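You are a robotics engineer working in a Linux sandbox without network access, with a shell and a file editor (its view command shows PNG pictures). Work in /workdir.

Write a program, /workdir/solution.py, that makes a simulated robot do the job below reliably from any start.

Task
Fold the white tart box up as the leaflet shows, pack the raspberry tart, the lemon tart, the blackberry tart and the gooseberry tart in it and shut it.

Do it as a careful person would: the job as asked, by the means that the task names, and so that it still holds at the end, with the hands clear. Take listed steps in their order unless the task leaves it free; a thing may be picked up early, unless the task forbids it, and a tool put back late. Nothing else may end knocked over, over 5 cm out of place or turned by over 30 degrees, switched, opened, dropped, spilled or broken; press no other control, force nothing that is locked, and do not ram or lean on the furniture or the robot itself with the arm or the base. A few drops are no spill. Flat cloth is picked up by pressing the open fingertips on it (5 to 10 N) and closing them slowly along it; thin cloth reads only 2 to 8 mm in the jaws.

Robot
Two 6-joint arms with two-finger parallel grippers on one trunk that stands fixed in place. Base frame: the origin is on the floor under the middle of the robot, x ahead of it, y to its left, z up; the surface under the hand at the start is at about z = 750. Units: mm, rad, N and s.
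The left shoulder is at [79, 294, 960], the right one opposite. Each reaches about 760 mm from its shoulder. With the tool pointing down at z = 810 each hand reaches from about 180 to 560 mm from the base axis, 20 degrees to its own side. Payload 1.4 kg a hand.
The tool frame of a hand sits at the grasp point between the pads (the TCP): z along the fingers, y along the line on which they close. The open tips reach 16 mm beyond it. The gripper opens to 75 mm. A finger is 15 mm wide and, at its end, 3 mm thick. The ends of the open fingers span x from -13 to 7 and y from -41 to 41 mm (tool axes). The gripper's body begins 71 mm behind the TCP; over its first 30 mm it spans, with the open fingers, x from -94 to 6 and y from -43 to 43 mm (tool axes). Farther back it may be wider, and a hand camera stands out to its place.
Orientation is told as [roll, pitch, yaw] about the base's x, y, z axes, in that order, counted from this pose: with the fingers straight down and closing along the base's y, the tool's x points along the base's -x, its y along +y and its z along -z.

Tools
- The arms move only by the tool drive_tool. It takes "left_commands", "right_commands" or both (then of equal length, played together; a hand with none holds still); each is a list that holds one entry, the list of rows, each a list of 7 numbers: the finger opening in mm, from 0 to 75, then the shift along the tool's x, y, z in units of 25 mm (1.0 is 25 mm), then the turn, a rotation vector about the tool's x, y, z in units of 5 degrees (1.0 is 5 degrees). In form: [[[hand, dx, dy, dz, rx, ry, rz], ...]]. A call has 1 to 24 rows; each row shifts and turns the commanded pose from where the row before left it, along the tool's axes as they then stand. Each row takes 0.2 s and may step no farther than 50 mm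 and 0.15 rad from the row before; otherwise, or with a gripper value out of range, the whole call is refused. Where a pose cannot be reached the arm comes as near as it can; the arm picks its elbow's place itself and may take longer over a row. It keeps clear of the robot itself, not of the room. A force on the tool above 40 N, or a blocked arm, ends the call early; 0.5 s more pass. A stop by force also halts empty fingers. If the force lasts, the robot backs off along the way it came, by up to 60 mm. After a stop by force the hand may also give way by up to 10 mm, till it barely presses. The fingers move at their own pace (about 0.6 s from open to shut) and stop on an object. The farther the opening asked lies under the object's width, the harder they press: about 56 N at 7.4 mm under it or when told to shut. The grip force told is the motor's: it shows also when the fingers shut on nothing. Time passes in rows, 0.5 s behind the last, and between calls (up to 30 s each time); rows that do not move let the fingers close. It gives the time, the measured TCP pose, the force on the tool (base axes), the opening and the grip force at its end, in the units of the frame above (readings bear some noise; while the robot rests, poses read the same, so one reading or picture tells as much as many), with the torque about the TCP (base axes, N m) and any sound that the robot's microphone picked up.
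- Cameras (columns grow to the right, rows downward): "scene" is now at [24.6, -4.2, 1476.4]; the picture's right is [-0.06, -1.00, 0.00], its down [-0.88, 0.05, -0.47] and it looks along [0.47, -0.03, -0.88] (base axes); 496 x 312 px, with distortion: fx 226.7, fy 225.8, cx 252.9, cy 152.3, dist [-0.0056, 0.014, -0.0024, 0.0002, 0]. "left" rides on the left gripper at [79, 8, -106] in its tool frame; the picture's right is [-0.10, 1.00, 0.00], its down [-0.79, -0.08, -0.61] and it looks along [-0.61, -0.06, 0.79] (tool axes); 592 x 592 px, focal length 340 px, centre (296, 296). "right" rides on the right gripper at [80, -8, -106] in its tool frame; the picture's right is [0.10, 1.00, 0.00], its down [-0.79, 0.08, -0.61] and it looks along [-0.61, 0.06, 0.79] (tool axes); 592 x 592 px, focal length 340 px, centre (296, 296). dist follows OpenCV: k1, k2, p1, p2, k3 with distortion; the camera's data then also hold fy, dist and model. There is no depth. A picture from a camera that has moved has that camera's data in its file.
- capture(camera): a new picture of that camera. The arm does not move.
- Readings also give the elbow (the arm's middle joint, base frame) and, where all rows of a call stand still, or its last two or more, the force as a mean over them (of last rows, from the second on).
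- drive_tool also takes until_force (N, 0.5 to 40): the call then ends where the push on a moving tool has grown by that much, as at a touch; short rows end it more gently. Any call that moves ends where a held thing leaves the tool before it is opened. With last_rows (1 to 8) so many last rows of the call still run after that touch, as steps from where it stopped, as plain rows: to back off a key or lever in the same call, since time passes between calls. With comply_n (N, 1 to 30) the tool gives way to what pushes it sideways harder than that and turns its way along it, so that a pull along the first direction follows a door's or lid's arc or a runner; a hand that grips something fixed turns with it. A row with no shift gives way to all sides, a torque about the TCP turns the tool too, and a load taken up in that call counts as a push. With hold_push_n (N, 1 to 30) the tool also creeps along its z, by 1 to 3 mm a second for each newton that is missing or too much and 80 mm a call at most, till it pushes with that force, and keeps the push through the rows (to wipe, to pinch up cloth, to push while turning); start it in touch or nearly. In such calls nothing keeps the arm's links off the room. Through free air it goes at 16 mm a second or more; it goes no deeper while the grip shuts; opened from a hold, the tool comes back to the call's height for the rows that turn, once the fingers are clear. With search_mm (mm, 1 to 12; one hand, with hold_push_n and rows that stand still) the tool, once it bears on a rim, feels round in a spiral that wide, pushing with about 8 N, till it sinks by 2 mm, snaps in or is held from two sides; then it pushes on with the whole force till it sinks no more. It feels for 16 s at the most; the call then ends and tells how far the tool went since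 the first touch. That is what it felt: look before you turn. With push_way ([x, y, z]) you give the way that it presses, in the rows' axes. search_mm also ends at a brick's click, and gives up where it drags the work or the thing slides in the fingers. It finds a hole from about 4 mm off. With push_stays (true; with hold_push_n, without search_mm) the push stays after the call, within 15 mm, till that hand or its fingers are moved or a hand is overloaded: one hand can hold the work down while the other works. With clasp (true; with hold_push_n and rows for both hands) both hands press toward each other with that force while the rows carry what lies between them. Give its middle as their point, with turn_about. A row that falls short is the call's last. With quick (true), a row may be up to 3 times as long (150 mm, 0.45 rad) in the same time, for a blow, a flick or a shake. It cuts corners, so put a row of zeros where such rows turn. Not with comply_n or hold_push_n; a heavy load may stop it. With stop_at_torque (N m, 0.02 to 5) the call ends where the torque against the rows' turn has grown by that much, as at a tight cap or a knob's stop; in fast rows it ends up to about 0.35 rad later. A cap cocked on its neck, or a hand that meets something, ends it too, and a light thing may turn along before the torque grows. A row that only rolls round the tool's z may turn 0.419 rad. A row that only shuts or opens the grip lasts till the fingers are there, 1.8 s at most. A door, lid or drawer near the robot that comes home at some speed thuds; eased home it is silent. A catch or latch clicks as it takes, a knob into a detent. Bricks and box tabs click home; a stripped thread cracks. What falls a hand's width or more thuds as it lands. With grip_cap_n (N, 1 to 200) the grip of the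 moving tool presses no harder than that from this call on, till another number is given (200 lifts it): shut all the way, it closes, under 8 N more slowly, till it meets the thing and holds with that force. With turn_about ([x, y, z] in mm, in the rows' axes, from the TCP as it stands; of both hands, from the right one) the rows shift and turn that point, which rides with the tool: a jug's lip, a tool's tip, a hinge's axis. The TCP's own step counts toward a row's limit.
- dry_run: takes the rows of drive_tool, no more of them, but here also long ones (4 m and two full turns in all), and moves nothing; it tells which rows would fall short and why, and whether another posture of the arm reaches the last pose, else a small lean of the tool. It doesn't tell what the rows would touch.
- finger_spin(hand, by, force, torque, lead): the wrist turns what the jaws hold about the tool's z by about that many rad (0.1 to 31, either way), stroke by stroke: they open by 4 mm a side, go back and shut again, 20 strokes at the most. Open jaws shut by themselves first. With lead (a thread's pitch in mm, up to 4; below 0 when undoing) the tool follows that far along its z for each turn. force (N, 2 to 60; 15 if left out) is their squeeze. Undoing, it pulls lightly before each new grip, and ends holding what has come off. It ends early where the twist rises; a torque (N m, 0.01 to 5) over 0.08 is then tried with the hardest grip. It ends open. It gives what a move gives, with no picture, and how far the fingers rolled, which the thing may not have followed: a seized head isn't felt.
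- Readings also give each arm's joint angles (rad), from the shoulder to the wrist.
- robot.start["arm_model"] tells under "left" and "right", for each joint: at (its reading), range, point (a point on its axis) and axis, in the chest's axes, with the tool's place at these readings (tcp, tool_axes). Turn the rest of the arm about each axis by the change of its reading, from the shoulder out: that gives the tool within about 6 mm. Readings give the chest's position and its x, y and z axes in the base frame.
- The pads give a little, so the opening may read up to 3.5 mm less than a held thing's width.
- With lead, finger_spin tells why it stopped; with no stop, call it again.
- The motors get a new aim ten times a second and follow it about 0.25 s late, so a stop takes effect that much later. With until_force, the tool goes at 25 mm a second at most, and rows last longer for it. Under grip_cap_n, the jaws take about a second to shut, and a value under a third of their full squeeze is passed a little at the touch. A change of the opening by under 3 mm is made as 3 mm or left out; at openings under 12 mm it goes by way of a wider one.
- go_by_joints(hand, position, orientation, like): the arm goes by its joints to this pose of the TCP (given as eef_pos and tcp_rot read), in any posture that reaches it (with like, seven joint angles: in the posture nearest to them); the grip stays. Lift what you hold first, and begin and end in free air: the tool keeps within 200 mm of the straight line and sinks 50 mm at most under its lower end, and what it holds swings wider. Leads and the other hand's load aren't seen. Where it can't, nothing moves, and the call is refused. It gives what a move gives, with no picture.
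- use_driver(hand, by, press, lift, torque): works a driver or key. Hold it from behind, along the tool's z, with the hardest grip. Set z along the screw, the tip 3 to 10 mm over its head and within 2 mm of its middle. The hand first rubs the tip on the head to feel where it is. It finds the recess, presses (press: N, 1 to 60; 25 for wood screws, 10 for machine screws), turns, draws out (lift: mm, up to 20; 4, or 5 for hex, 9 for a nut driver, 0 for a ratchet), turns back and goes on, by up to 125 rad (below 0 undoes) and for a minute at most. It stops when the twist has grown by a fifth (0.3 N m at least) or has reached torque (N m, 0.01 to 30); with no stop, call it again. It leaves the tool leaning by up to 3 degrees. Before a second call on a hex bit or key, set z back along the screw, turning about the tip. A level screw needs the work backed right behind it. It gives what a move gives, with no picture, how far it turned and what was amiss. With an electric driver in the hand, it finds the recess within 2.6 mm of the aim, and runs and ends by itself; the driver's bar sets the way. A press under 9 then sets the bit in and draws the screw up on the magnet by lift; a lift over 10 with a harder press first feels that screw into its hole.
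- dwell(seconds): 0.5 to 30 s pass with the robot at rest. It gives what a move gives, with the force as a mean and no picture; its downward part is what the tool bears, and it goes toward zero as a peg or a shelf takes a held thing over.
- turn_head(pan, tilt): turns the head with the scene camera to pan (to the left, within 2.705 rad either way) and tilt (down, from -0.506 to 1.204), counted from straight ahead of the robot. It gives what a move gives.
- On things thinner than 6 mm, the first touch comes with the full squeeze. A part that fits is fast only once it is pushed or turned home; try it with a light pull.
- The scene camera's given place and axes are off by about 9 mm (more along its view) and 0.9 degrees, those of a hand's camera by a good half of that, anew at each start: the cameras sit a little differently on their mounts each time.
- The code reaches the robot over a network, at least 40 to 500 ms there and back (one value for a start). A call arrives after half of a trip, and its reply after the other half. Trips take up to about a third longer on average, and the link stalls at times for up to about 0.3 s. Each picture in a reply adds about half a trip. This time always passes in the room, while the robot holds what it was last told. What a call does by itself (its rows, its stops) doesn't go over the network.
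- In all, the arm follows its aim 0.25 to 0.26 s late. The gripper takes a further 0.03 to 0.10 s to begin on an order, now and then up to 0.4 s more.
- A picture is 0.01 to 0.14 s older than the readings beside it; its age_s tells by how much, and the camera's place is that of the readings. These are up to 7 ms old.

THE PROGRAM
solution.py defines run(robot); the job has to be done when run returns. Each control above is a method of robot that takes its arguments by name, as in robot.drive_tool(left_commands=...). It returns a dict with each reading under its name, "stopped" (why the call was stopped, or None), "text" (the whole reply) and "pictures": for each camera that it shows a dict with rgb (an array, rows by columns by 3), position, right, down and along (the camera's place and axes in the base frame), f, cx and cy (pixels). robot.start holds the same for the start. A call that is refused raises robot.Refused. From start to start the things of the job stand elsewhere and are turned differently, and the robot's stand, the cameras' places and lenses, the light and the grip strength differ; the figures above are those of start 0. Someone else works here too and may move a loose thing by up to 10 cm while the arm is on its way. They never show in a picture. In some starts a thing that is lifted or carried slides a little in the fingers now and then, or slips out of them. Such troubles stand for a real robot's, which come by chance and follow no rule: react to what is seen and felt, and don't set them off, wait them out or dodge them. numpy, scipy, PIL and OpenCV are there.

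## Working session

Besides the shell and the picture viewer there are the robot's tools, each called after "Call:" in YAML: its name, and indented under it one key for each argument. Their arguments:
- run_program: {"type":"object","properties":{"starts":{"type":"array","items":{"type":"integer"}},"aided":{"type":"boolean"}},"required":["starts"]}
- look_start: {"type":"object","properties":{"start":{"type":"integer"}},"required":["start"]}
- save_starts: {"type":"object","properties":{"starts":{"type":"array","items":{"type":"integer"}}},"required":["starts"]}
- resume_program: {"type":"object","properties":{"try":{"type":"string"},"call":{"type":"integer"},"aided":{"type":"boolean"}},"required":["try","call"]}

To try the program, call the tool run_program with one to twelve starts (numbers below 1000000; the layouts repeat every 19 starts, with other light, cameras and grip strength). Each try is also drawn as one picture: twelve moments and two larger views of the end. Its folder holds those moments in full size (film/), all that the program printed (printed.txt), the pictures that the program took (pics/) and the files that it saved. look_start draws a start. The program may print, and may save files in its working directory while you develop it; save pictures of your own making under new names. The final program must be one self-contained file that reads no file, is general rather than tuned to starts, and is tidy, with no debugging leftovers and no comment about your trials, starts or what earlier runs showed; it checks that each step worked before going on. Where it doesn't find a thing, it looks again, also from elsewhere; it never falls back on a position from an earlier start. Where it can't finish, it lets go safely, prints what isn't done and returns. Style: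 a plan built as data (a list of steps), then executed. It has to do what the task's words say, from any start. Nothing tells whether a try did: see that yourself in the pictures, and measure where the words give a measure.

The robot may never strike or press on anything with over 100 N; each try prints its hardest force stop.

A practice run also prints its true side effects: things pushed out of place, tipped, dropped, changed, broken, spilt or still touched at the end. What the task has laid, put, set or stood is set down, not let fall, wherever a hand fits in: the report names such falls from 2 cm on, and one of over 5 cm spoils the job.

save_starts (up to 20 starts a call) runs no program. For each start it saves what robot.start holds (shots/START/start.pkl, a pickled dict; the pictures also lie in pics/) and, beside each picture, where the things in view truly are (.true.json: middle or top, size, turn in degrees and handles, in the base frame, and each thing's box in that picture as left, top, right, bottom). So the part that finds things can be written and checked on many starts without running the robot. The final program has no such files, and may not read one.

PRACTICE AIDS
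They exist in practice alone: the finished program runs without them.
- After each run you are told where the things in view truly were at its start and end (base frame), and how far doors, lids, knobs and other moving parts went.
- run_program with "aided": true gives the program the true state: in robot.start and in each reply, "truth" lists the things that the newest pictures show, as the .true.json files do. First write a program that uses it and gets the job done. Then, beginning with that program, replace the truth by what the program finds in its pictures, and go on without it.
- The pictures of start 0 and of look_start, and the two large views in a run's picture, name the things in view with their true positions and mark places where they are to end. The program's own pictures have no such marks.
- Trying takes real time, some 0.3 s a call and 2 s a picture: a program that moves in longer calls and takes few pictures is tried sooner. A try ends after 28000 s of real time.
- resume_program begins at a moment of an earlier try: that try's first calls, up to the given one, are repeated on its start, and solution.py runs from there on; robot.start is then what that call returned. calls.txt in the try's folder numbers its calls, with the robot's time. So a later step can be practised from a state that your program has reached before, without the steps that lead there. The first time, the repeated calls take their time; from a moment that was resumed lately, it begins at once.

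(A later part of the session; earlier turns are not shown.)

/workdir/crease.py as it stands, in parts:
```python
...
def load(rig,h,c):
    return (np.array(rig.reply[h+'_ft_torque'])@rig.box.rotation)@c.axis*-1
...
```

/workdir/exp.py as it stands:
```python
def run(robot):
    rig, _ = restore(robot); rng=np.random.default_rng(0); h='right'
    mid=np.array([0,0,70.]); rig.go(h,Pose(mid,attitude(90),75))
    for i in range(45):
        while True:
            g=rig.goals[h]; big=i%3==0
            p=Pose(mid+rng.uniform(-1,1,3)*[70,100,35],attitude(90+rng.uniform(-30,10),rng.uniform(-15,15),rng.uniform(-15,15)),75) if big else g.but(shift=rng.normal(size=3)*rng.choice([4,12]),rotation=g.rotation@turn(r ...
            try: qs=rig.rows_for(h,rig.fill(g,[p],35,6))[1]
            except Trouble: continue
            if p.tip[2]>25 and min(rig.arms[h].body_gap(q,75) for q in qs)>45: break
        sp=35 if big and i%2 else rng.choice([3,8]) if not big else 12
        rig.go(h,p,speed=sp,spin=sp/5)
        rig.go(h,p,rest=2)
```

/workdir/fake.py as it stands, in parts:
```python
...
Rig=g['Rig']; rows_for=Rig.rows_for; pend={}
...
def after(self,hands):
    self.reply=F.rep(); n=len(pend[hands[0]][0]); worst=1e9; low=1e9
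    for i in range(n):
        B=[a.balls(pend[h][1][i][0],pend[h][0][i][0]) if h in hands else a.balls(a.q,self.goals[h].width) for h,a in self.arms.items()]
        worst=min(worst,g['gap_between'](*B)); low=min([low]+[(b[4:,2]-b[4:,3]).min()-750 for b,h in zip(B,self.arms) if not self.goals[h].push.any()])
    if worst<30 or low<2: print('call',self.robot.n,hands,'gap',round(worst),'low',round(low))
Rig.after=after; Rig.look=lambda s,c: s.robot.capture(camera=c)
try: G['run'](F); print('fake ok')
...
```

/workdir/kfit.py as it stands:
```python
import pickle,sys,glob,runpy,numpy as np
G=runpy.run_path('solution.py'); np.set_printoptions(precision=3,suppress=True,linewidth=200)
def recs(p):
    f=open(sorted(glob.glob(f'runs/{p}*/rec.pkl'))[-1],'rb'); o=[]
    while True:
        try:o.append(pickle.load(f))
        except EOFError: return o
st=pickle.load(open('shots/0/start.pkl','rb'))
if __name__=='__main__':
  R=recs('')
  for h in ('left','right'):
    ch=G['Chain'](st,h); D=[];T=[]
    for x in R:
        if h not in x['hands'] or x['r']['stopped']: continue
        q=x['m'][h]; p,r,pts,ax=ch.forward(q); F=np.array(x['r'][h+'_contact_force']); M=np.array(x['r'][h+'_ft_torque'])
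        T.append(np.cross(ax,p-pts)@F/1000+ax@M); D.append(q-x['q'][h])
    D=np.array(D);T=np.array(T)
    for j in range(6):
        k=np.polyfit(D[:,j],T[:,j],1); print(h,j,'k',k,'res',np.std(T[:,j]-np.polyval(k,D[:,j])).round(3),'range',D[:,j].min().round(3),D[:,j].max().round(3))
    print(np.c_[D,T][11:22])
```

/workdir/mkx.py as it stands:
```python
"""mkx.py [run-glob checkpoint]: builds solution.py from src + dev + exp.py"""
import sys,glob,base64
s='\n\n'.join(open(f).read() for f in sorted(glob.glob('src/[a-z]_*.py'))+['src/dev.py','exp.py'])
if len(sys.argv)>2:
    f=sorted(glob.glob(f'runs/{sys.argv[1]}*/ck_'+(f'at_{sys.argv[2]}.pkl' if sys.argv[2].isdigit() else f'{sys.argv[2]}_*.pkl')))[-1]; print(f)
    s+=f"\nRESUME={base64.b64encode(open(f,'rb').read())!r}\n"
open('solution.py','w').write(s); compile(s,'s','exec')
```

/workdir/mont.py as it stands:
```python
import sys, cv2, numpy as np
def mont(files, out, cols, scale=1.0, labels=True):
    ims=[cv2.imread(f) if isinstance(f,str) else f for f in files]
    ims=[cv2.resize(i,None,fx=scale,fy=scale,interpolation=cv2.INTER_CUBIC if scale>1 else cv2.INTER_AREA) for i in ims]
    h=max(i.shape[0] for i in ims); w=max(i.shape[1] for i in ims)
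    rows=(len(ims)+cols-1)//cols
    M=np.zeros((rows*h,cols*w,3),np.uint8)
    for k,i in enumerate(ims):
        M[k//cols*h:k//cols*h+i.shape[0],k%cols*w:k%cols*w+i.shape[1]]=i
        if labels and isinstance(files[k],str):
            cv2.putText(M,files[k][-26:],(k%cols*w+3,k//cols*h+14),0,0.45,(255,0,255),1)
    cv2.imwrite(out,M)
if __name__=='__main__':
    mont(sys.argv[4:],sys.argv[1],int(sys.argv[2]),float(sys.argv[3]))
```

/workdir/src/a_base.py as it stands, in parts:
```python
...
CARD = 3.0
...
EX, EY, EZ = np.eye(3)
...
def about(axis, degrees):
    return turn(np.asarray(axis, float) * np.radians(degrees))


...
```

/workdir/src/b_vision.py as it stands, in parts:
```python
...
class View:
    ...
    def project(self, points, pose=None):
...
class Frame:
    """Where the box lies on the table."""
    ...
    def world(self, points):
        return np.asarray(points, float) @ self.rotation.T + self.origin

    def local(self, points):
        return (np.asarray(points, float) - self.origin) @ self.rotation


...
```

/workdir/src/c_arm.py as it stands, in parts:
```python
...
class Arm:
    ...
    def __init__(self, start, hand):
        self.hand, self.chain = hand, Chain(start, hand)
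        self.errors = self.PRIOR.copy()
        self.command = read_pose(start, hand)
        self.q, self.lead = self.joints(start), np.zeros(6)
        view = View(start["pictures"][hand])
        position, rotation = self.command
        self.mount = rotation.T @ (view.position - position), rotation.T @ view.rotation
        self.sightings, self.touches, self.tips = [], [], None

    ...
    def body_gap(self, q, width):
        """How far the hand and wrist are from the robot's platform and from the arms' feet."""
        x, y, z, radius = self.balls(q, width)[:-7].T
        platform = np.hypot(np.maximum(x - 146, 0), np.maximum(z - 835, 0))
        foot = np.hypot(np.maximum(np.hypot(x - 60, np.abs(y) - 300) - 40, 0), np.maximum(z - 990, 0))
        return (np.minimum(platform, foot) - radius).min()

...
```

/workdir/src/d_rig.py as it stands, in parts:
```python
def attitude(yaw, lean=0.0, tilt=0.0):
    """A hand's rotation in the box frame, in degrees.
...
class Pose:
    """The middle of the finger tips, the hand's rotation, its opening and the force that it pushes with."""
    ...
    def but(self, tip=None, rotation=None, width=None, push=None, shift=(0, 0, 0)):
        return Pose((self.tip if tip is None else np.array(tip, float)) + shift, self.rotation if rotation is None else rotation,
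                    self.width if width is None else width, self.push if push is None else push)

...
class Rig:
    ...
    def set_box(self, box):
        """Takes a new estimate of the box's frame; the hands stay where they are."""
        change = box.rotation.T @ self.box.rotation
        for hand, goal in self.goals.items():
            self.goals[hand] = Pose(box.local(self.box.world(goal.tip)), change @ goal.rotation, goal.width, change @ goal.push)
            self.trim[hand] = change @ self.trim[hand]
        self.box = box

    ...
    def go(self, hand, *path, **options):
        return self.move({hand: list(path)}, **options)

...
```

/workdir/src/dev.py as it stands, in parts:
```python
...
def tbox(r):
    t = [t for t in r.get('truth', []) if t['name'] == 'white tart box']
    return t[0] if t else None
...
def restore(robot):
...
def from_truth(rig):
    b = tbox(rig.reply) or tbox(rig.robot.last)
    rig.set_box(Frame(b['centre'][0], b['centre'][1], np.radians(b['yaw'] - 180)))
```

View /workdir/v/a.png

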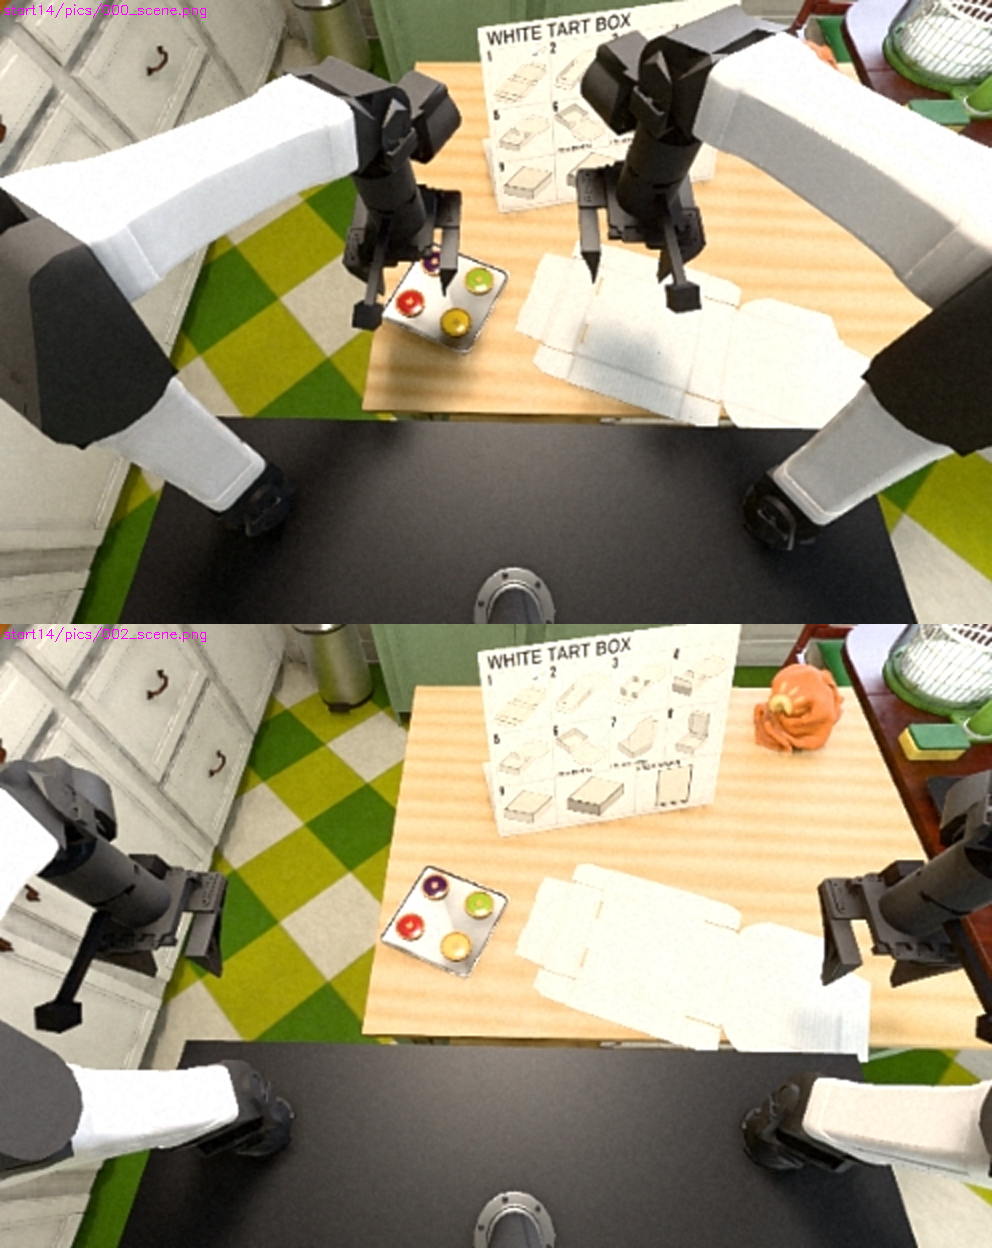

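```bash
cd /workdir && cat > lay.py <<'E'
from kfit import *
import cv2,json
from mont import mont
S=3.5
def ortho(v,z=750):
    x,y=np.meshgrid(np.arange(900,0,-S),np.arange(450,-800,-S),indexing='ij')
    p=v.project(np.stack([x,y,x*0+z],-1)).astype(np.float32)
    return cv2.remap(v.rgb,p[...,0],p[...,1],cv2.INTER_LINEAR)
px=lambda x,y:(int((450-y)/S),int((900-x)/S))
if __name__=='__main__':
    ims=[]
    for s in range(19):
        st=pickle.load(open(f'shots/{s}/start.pkl','rb')); im=ortho(G['View'](st['pictures']['scene']))[...,::-1].copy()
        for y in (300,-300):
            cv2.circle(im,px(60,y),int(480/S),(255,0,0),1); cv2.circle(im,px(60,y),4,(255,0,0),-1)
        cv2.line(im,px(170,450),px(170,-800),(0,0,255),1); cv2.putText(im,str(s),(3,20),0,0.7,(255,0,255),2); ims.append(im)
    mont(ims,'v/a.png',5)
E
python3 lay.py
```

```text
(no output)
```

View /workdir/v/a.png

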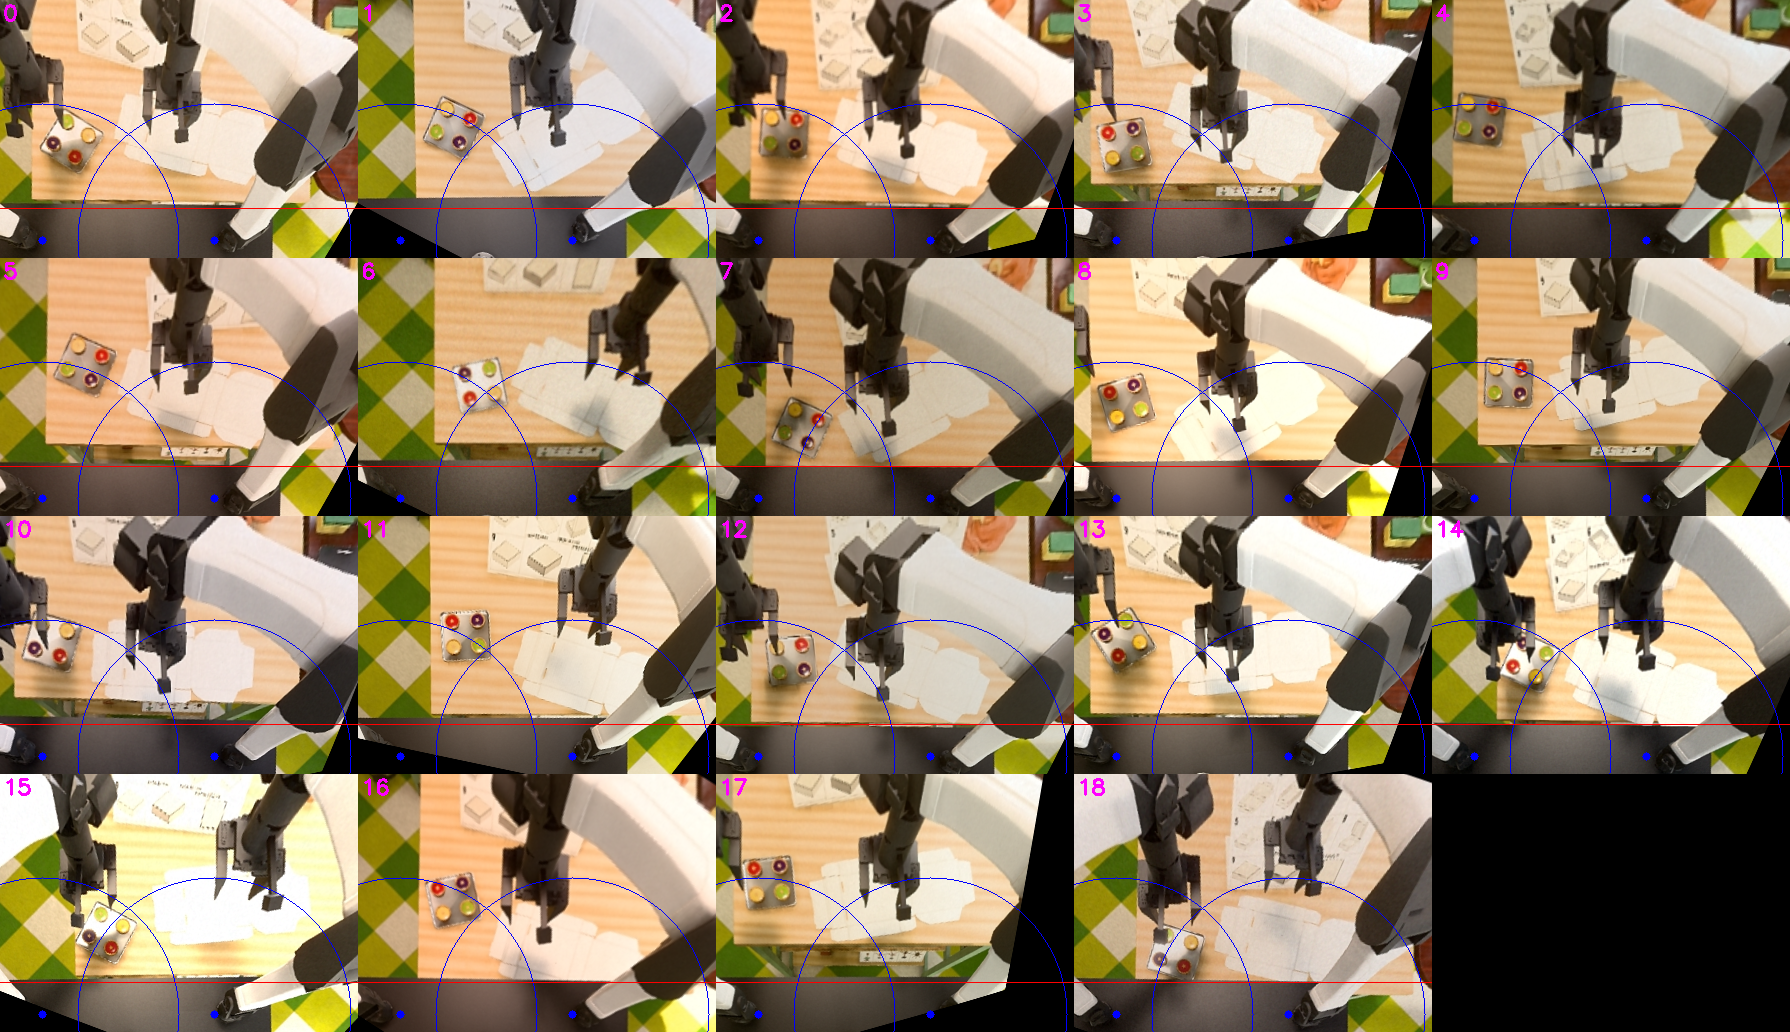

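```bash
cd /workdir
cat > crease.py <<'E'
class Crease:
    def __init__(s, key, point, out, length, flip=False):
        s.key=key; s.p, s.u, s.L = np.r_[point, CARD], np.r_[out, 0.], length
        s.axis = np.cross(s.u, EZ)
        y = s.u * (-1 if flip else 1); s.side = -1 if flip else 1
        s.R = np.c_[np.cross(y, -EZ), y, -EZ]
    def pose(s, d, phi, w, z=0, push=0, jaws=None):
        R = about(s.axis, phi) @ s.R
        return Pose(s.p - d * s.u + z * EZ + R[:, 1] * s.side * w / 2, R, w if jaws is None else jaws, -push * EZ)
def geom(c, d, al, s=0):
    a = np.radians(al); x, z = d + c.L * np.cos(a), c.L * np.sin(a); w = np.sqrt(x * x + z * z - s * s)
    return np.degrees(np.arctan2(z, x) - np.arctan2(s, w)), w
def face(c,a,w,r=16,hand=None,press=0):
    return Pose(c.p-1.5*EZ+about(c.axis,a)@c.u*r,about(c.axis,(a if hand is None else hand)-90)@c.R,w,-press*EZ)
def load(rig,h,c):
    return (np.array(rig.reply[h+'_ft_torque'])@rig.box.rotation)@c.axis*-1
def hold(rig,h,t):
    rig.reply=rig.robot.dwell(seconds=t); rig.after([h])
def travel(rig,h,p,z=90):
    g=rig.goals[h]
    rig.go(h,g.but(tip=[*g.tip[:2],max(g.tip[2],z)],push=(0,0,0)),p.but(tip=[*p.tip[:2],max(p.tip[2],z)]),p,spin=8)
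def nick(rig,h,c,top=38,N=19,S=12,d=16):
    t=-2.5; from_truth(rig)
    travel(rig,h,c.pose(d, t, 75, 22)); rig.go(h, c.pose(d, t, 75, 5), speed=6, rest=2)
    m0=load(rig,h,c)
    rig.go(h, c.pose(d, t, 75), c.pose(d, t, 75, 0, N), speed=3, rest=1)
    for _ in range(3):
        m=load(rig,h,c)-m0
        if 0.3<m<0.85: break
        t+=np.clip((0.6-m)/0.45,-2,2); rig.go(h,c.pose(d,t,75,0,N),rest=1)
    rig.go(h, c.pose(d, t, d+c.L, 0, N, 0), spin=99, speed=2, rest=4, grip_cap_n=S)
    w=rig.reply[h+'_width']; d=max(w-c.L,0)
    for lo,hi in ((2,top*.6),(top*.6+2,top)):
        rig.go(h,*[c.pose(d,*geom(c,d,a),0,N,0) for a in np.arange(lo,hi+.1,2)],speed=99)
    hold(rig,h,5); p,w=geom(c,d,top)
    rig.go(h,c.pose(d,p,75,0,N),speed=99,rest=2); rig.go(h,c.pose(d,p,75,0,0),c.pose(d,p,75,12,0),c.pose(d,0,75,45,0))
def bite(rig,h,c,al,phi=-20,w=62):
    from_truth(rig); R=about(c.axis,phi)@c.R; jaw=about(c.axis,phi)@c.u; up=-R[:,2]
    edge=c.p+about(c.axis,al)@c.u*c.L
    outer=edge+jaw*13; outer=outer-up*(outer[2]-4)/up[2]
    p=Pose(outer-jaw*w/2,R,w)
    travel(rig,h,p.but(shift=up*38),50); rig.go(h,p,speed=7,rest=1)
    rig.go(h,face(c,90+phi,0,18),speed=3,rest=3,grip_cap_n=200)
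def overfold(rig,h,c,a0,roll,top,r=18):
    rig.go(h,*[face(c,a,0,r,press=2) for a in np.arange(a0,roll+.1,5)],speed=99)
    if top>roll: rig.go(h,face(c,top,(c.L-r)*np.sin(np.radians(top-roll)),r,roll,5),speed=2,rest=2)
    hold(rig,h,8); b=top*.6+8
    rig.go(h,*[face(c,a,0,r) for a in np.linspace(roll,b,8)],face(c,b,45,r+2),face(c,b,45,r+2),face(c,b,45,r+2),face(c,90,45,62))
def drag(rig,h,x,y,th,N=8,at=(0,-50),yaw=0):
    from_truth(rig); p=Pose([*at,3],attitude(yaw),75)
    travel(rig,h,p.but(shift=EZ*20)); rig.go(h,p,p.but(push=-N*EZ),speed=5,rest=1)
    new=Frame(x,y,np.radians(th)); q=Pose(rig.box.local(new.world(p.tip)),rig.box.rotation.T@new.rotation@p.rotation,75,-N*EZ)
    rig.go(h,q,speed=8,spin=2,rest=2); rig.go(h,q.but(push=(0,0,0)),q.but(push=(0,0,0),shift=EZ*20),speed=6)
E
python3 - <<'E'
s=open('/workdir/src/dev.py').read()
s=s.replace("    b = tbox(rig.reply) or tbox(rig.robot.last)\n","    b = tbox(rig.reply) or tbox(rig.robot.last)\n    if not b: return\n")
open('/workdir/src/dev.py','w').write(s)
s=open('/workdir/fake.py').read()
s=s.replace("    if worst<30 or low<2: print('call',self.robot.n,hands,'gap',round(worst),'low',round(low))","    body=min(self.arms[h].body_gap(x[0],40) for h in hands for x in pend[h][1])\n    if worst<30 or low<-1 or body<30: print('call',self.robot.n,hands,'gap',round(worst),'low',round(low),'body',round(body))")
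s=s.replace("Rig.after=after;","""if 'drag' in g:
    od=g['drag']
    def nd(rig,h,x,y,th,*a,**k): od(rig,h,x,y,th,*a,**k); rig.set_box(g['Frame'](x,y,np.radians(th)))
    g['drag']=nd
Rig.after=after;""")
open('/workdir/fake.py','w').write(s)
E
cat crease.py > exp.py; cat >> exp.py <<'E'
def run(robot):
    rig, _ = restore(robot); h='right'
    drag(rig,h,365,-235,0,yaw=0)
    c=Crease('FS',[86.5, 0], [1, 0], 49, True)
    nick(rig,h,c); bite(rig,h,c,22); overfold(rig,h,c,70,137,137)
    c=Crease('NS',[-86.5, 0], [-1, 0], 49, False)
    nick(rig,h,c); bite(rig,h,c,22); overfold(rig,h,c,70,122,137)
E
python3 mkx.py 025 cal && python3 fake.py
```

```text
runs/025_start14/ck_cal_28.pkl
FAKE FAIL Trouble('the right hand cannot reach [123.   0.  50.] of the box') ['travel:rig.go(h,g.but(tip=[*g.tip[:2],max(g.tip[2],z)],push=(0,0,0)),p.but(tip=[*p.tip[', 'go:return self.move({hand: list(path)}, **options)', 'move:planned = {hand: self.rows_for(hand, path) for hand, path in poses.items()}']
```

```bash
cd /workdir && python3 - <<'E'
s=open('crease.py').read()
a=s.index('def bite'); b=s.index('def overfold')
s=s[:a]+'''def bite(rig,h,c,al,w=75):
    from_truth(rig); D=min(c.L*np.sin(np.radians(al))+1.5-5,30)
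    def at(a,w,out=0):
        a=np.radians(a); return Pose(c.p+c.u*(c.L*np.cos(a)+1.5*np.sin(a)+out-w/2)+EZ*(c.L*np.sin(a)-1.5-D),c.R,w)
    span=lambda a: D/np.tan(np.radians(a))+3/np.sin(np.radians(a))
    p=at(al,w,15)
    travel(rig,h,p.but(shift=EZ*30),50); rig.go(h,p,speed=7,rest=1)
    rig.go(h,at(al,span(al)),speed=3,grip_cap_n=200)
    A=np.linspace(90,al,100); W=np.arange(span(al)-3.2,3,-3.2)
    rig.go(h,*[at(np.interp(x,span(A),A),x).but(width=x-2) for x in W],at(90,3).but(width=0),speed=99,rest=3)
    return c.L-D
'''+s[b:]
open('crease.py','w').write(s)
E
cat crease.py > exp.py; cat >> exp.py <<'E'
def run(robot):
    rig, _ = restore(robot); h='right'
    drag(rig,h,385,-235,0,yaw=0)
    c=Crease('FS',[86.5, 0], [1, 0], 49, True)
    nick(rig,h,c); r=bite(rig,h,c,22); overfold(rig,h,c,90,135,135,r)
    c=Crease('NS',[-86.5, 0], [-1, 0], 49, False)
    nick(rig,h,c); r=bite(rig,h,c,22); overfold(rig,h,c,90,120,137,r)
E
python3 mkx.py 025 cal && python3 fake.py
```

```text
runs/025_start14/ck_cal_28.pkl
fake ok
```

```bash
cd /workdir && ls && wc -l src/*.py crease.py exp.py && cat exp.py | tail -60
```

```text
core.py
crease.py
crop.py
errfit.py
exp.py
exp_law.py
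fake.py
fitall.py
fits.pkl
k2.py
k3.py
k4.py
k5.py
k6.py
k7.py
kfit.py
last.py
lay.py
lg
lib0.py
lib1.py
mk.sh
mkx.py
mont.py
pics
runs
shots
solution.py
src
start0
t1.py
v
vis.py
  109 src/a_base.py
  168 src/b_vision.py
  109 src/c_arm.py
  145 src/d_rig.py
   87 src/dev.py
   57 crease.py
   64 exp.py
  739 total
        y = s.u * (-1 if flip else 1); s.side = -1 if flip else 1
        s.R = np.c_[np.cross(y, -EZ), y, -EZ]
    def pose(s, d, phi, w, z=0, push=0, jaws=None):
        R = about(s.axis, phi) @ s.R
        return Pose(s.p - d * s.u + z * EZ + R[:, 1] * s.side * w / 2, R, w if jaws is None else jaws, -push * EZ)
def geom(c, d, al, s=0):
    a = np.radians(al); x, z = d + c.L * np.cos(a), c.L * np.sin(a); w = np.sqrt(x * x + z * z - s * s)
    return np.degrees(np.arctan2(z, x) - np.arctan2(s, w)), w
def face(c,a,w,r=16,hand=None,press=0):
    return Pose(c.p-1.5*EZ+about(c.axis,a)@c.u*r,about(c.axis,(a if hand is None else hand)-90)@c.R,w,-press*EZ)
def load(rig,h,c):
    return (np.array(rig.reply[h+'_ft_torque'])@rig.box.rotation)@c.axis*-1
def hold(rig,h,t):
    rig.reply=rig.robot.dwell(seconds=t); rig.after([h])
def travel(rig,h,p,z=90):
    g=rig.goals[h]
    rig.go(h,g.but(tip=[*g.tip[:2],max(g.tip[2],z)],push=(0,0,0)),p.but(tip=[*p.tip[:2],max(p.tip[2],z)]),p,spin=8)
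def nick(rig,h,c,top=38,N=19,S=12,d=16):
    t=-2.5; from_truth(rig)
    travel(rig,h,c.pose(d, t, 75, 22)); rig.go(h, c.pose(d, t, 75, 5), speed=6, rest=2)
    m0=load(rig,h,c)
    rig.go(h, c.pose(d, t, 75), c.pose(d, t, 75, 0, N), speed=3, rest=1)
    for _ in range(3):
        m=load(rig,h,c)-m0
        if 0.3<m<0.85: break
        t+=np.clip((0.6-m)/0.45,-2,2); rig.go(h,c.pose(d,t,75,0,N),rest=1)
    rig.go(h, c.pose(d, t, d+c.L, 0, N, 0), spin=99, speed=2, rest=4, grip_cap_n=S)
    w=rig.reply[h+'_width']; d=max(w-c.L,0)
    for lo,hi in ((2,top*.6),(top*.6+2,top)):
        rig.go(h,*[c.pose(d,*geom(c,d,a),0,N,0) for a in np.arange(lo,hi+.1,2)],speed=99)
    hold(rig,h,5); p,w=geom(c,d,top)
    rig.go(h,c.pose(d,p,75,0,N),speed=99,rest=2); rig.go(h,c.pose(d,p,75,0,0),c.pose(d,p,75,12,0),c.pose(d,0,75,45,0))
def bite(rig,h,c,al,w=75):
    from_truth(rig); D=min(c.L*np.sin(np.radians(al))+1.5-5,30)
    def at(a,w,out=0):
        a=np.radians(a); return Pose(c.p+c.u*(c.L*np.cos(a)+1.5*np.sin(a)+out-w/2)+EZ*(c.L*np.sin(a)-1.5-D),c.R,w)
    span=lambda a: D/np.tan(np.radians(a))+3/np.sin(np.radians(a))
    p=at(al,w,15)
    travel(rig,h,p.but(shift=EZ*30),50); rig.go(h,p,speed=7,rest=1)
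    rig.go(h,at(al,span(al)),speed=3,grip_cap_n=200)
    A=np.linspace(90,al,100); W=np.arange(span(al)-3.2,3,-3.2)
    rig.go(h,*[at(np.interp(x,span(A),A),x).but(width=x-2) for x in W],at(90,3).but(width=0),speed=99,rest=3)
    return c.L-D
def overfold(rig,h,c,a0,roll,top,r=18):
    rig.go(h,*[face(c,a,0,r,press=2) for a in np.arange(a0,roll+.1,5)],speed=99)
    if top>roll: rig.go(h,face(c,top,(c.L-r)*np.sin(np.radians(top-roll)),r,roll,5),speed=2,rest=2)
    hold(rig,h,8); b=top*.6+8
    rig.go(h,*[face(c,a,0,r) for a in np.linspace(roll,b,8)],face(c,b,45,r+2),face(c,b,45,r+2),face(c,b,45,r+2),face(c,90,45,62))
def drag(rig,h,x,y,th,N=8,at=(0,-50),yaw=0):
    from_truth(rig); p=Pose([*at,3],attitude(yaw),75)
    travel(rig,h,p.but(shift=EZ*20)); rig.go(h,p,p.but(push=-N*EZ),speed=5,rest=1)
    new=Frame(x,y,np.radians(th)); q=Pose(rig.box.local(new.world(p.tip)),rig.box.rotation.T@new.rotation@p.rotation,75,-N*EZ)
    rig.go(h,q,speed=8,spin=2,rest=2); rig.go(h,q.but(push=(0,0,0)),q.but(push=(0,0,0),shift=EZ*20),speed=6)
def run(robot):
    rig, _ = restore(robot); h='right'
    drag(rig,h,385,-235,0,yaw=0)
    c=Crease('FS',[86.5, 0], [1, 0], 49, True)
    nick(rig,h,c); r=bite(rig,h,c,22); overfold(rig,h,c,90,135,135,r)
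    c=Crease('NS',[-86.5, 0], [-1, 0], 49, False)
    nick(rig,h,c); r=bite(rig,h,c,22); overfold(rig,h,c,90,120,137,r)
```

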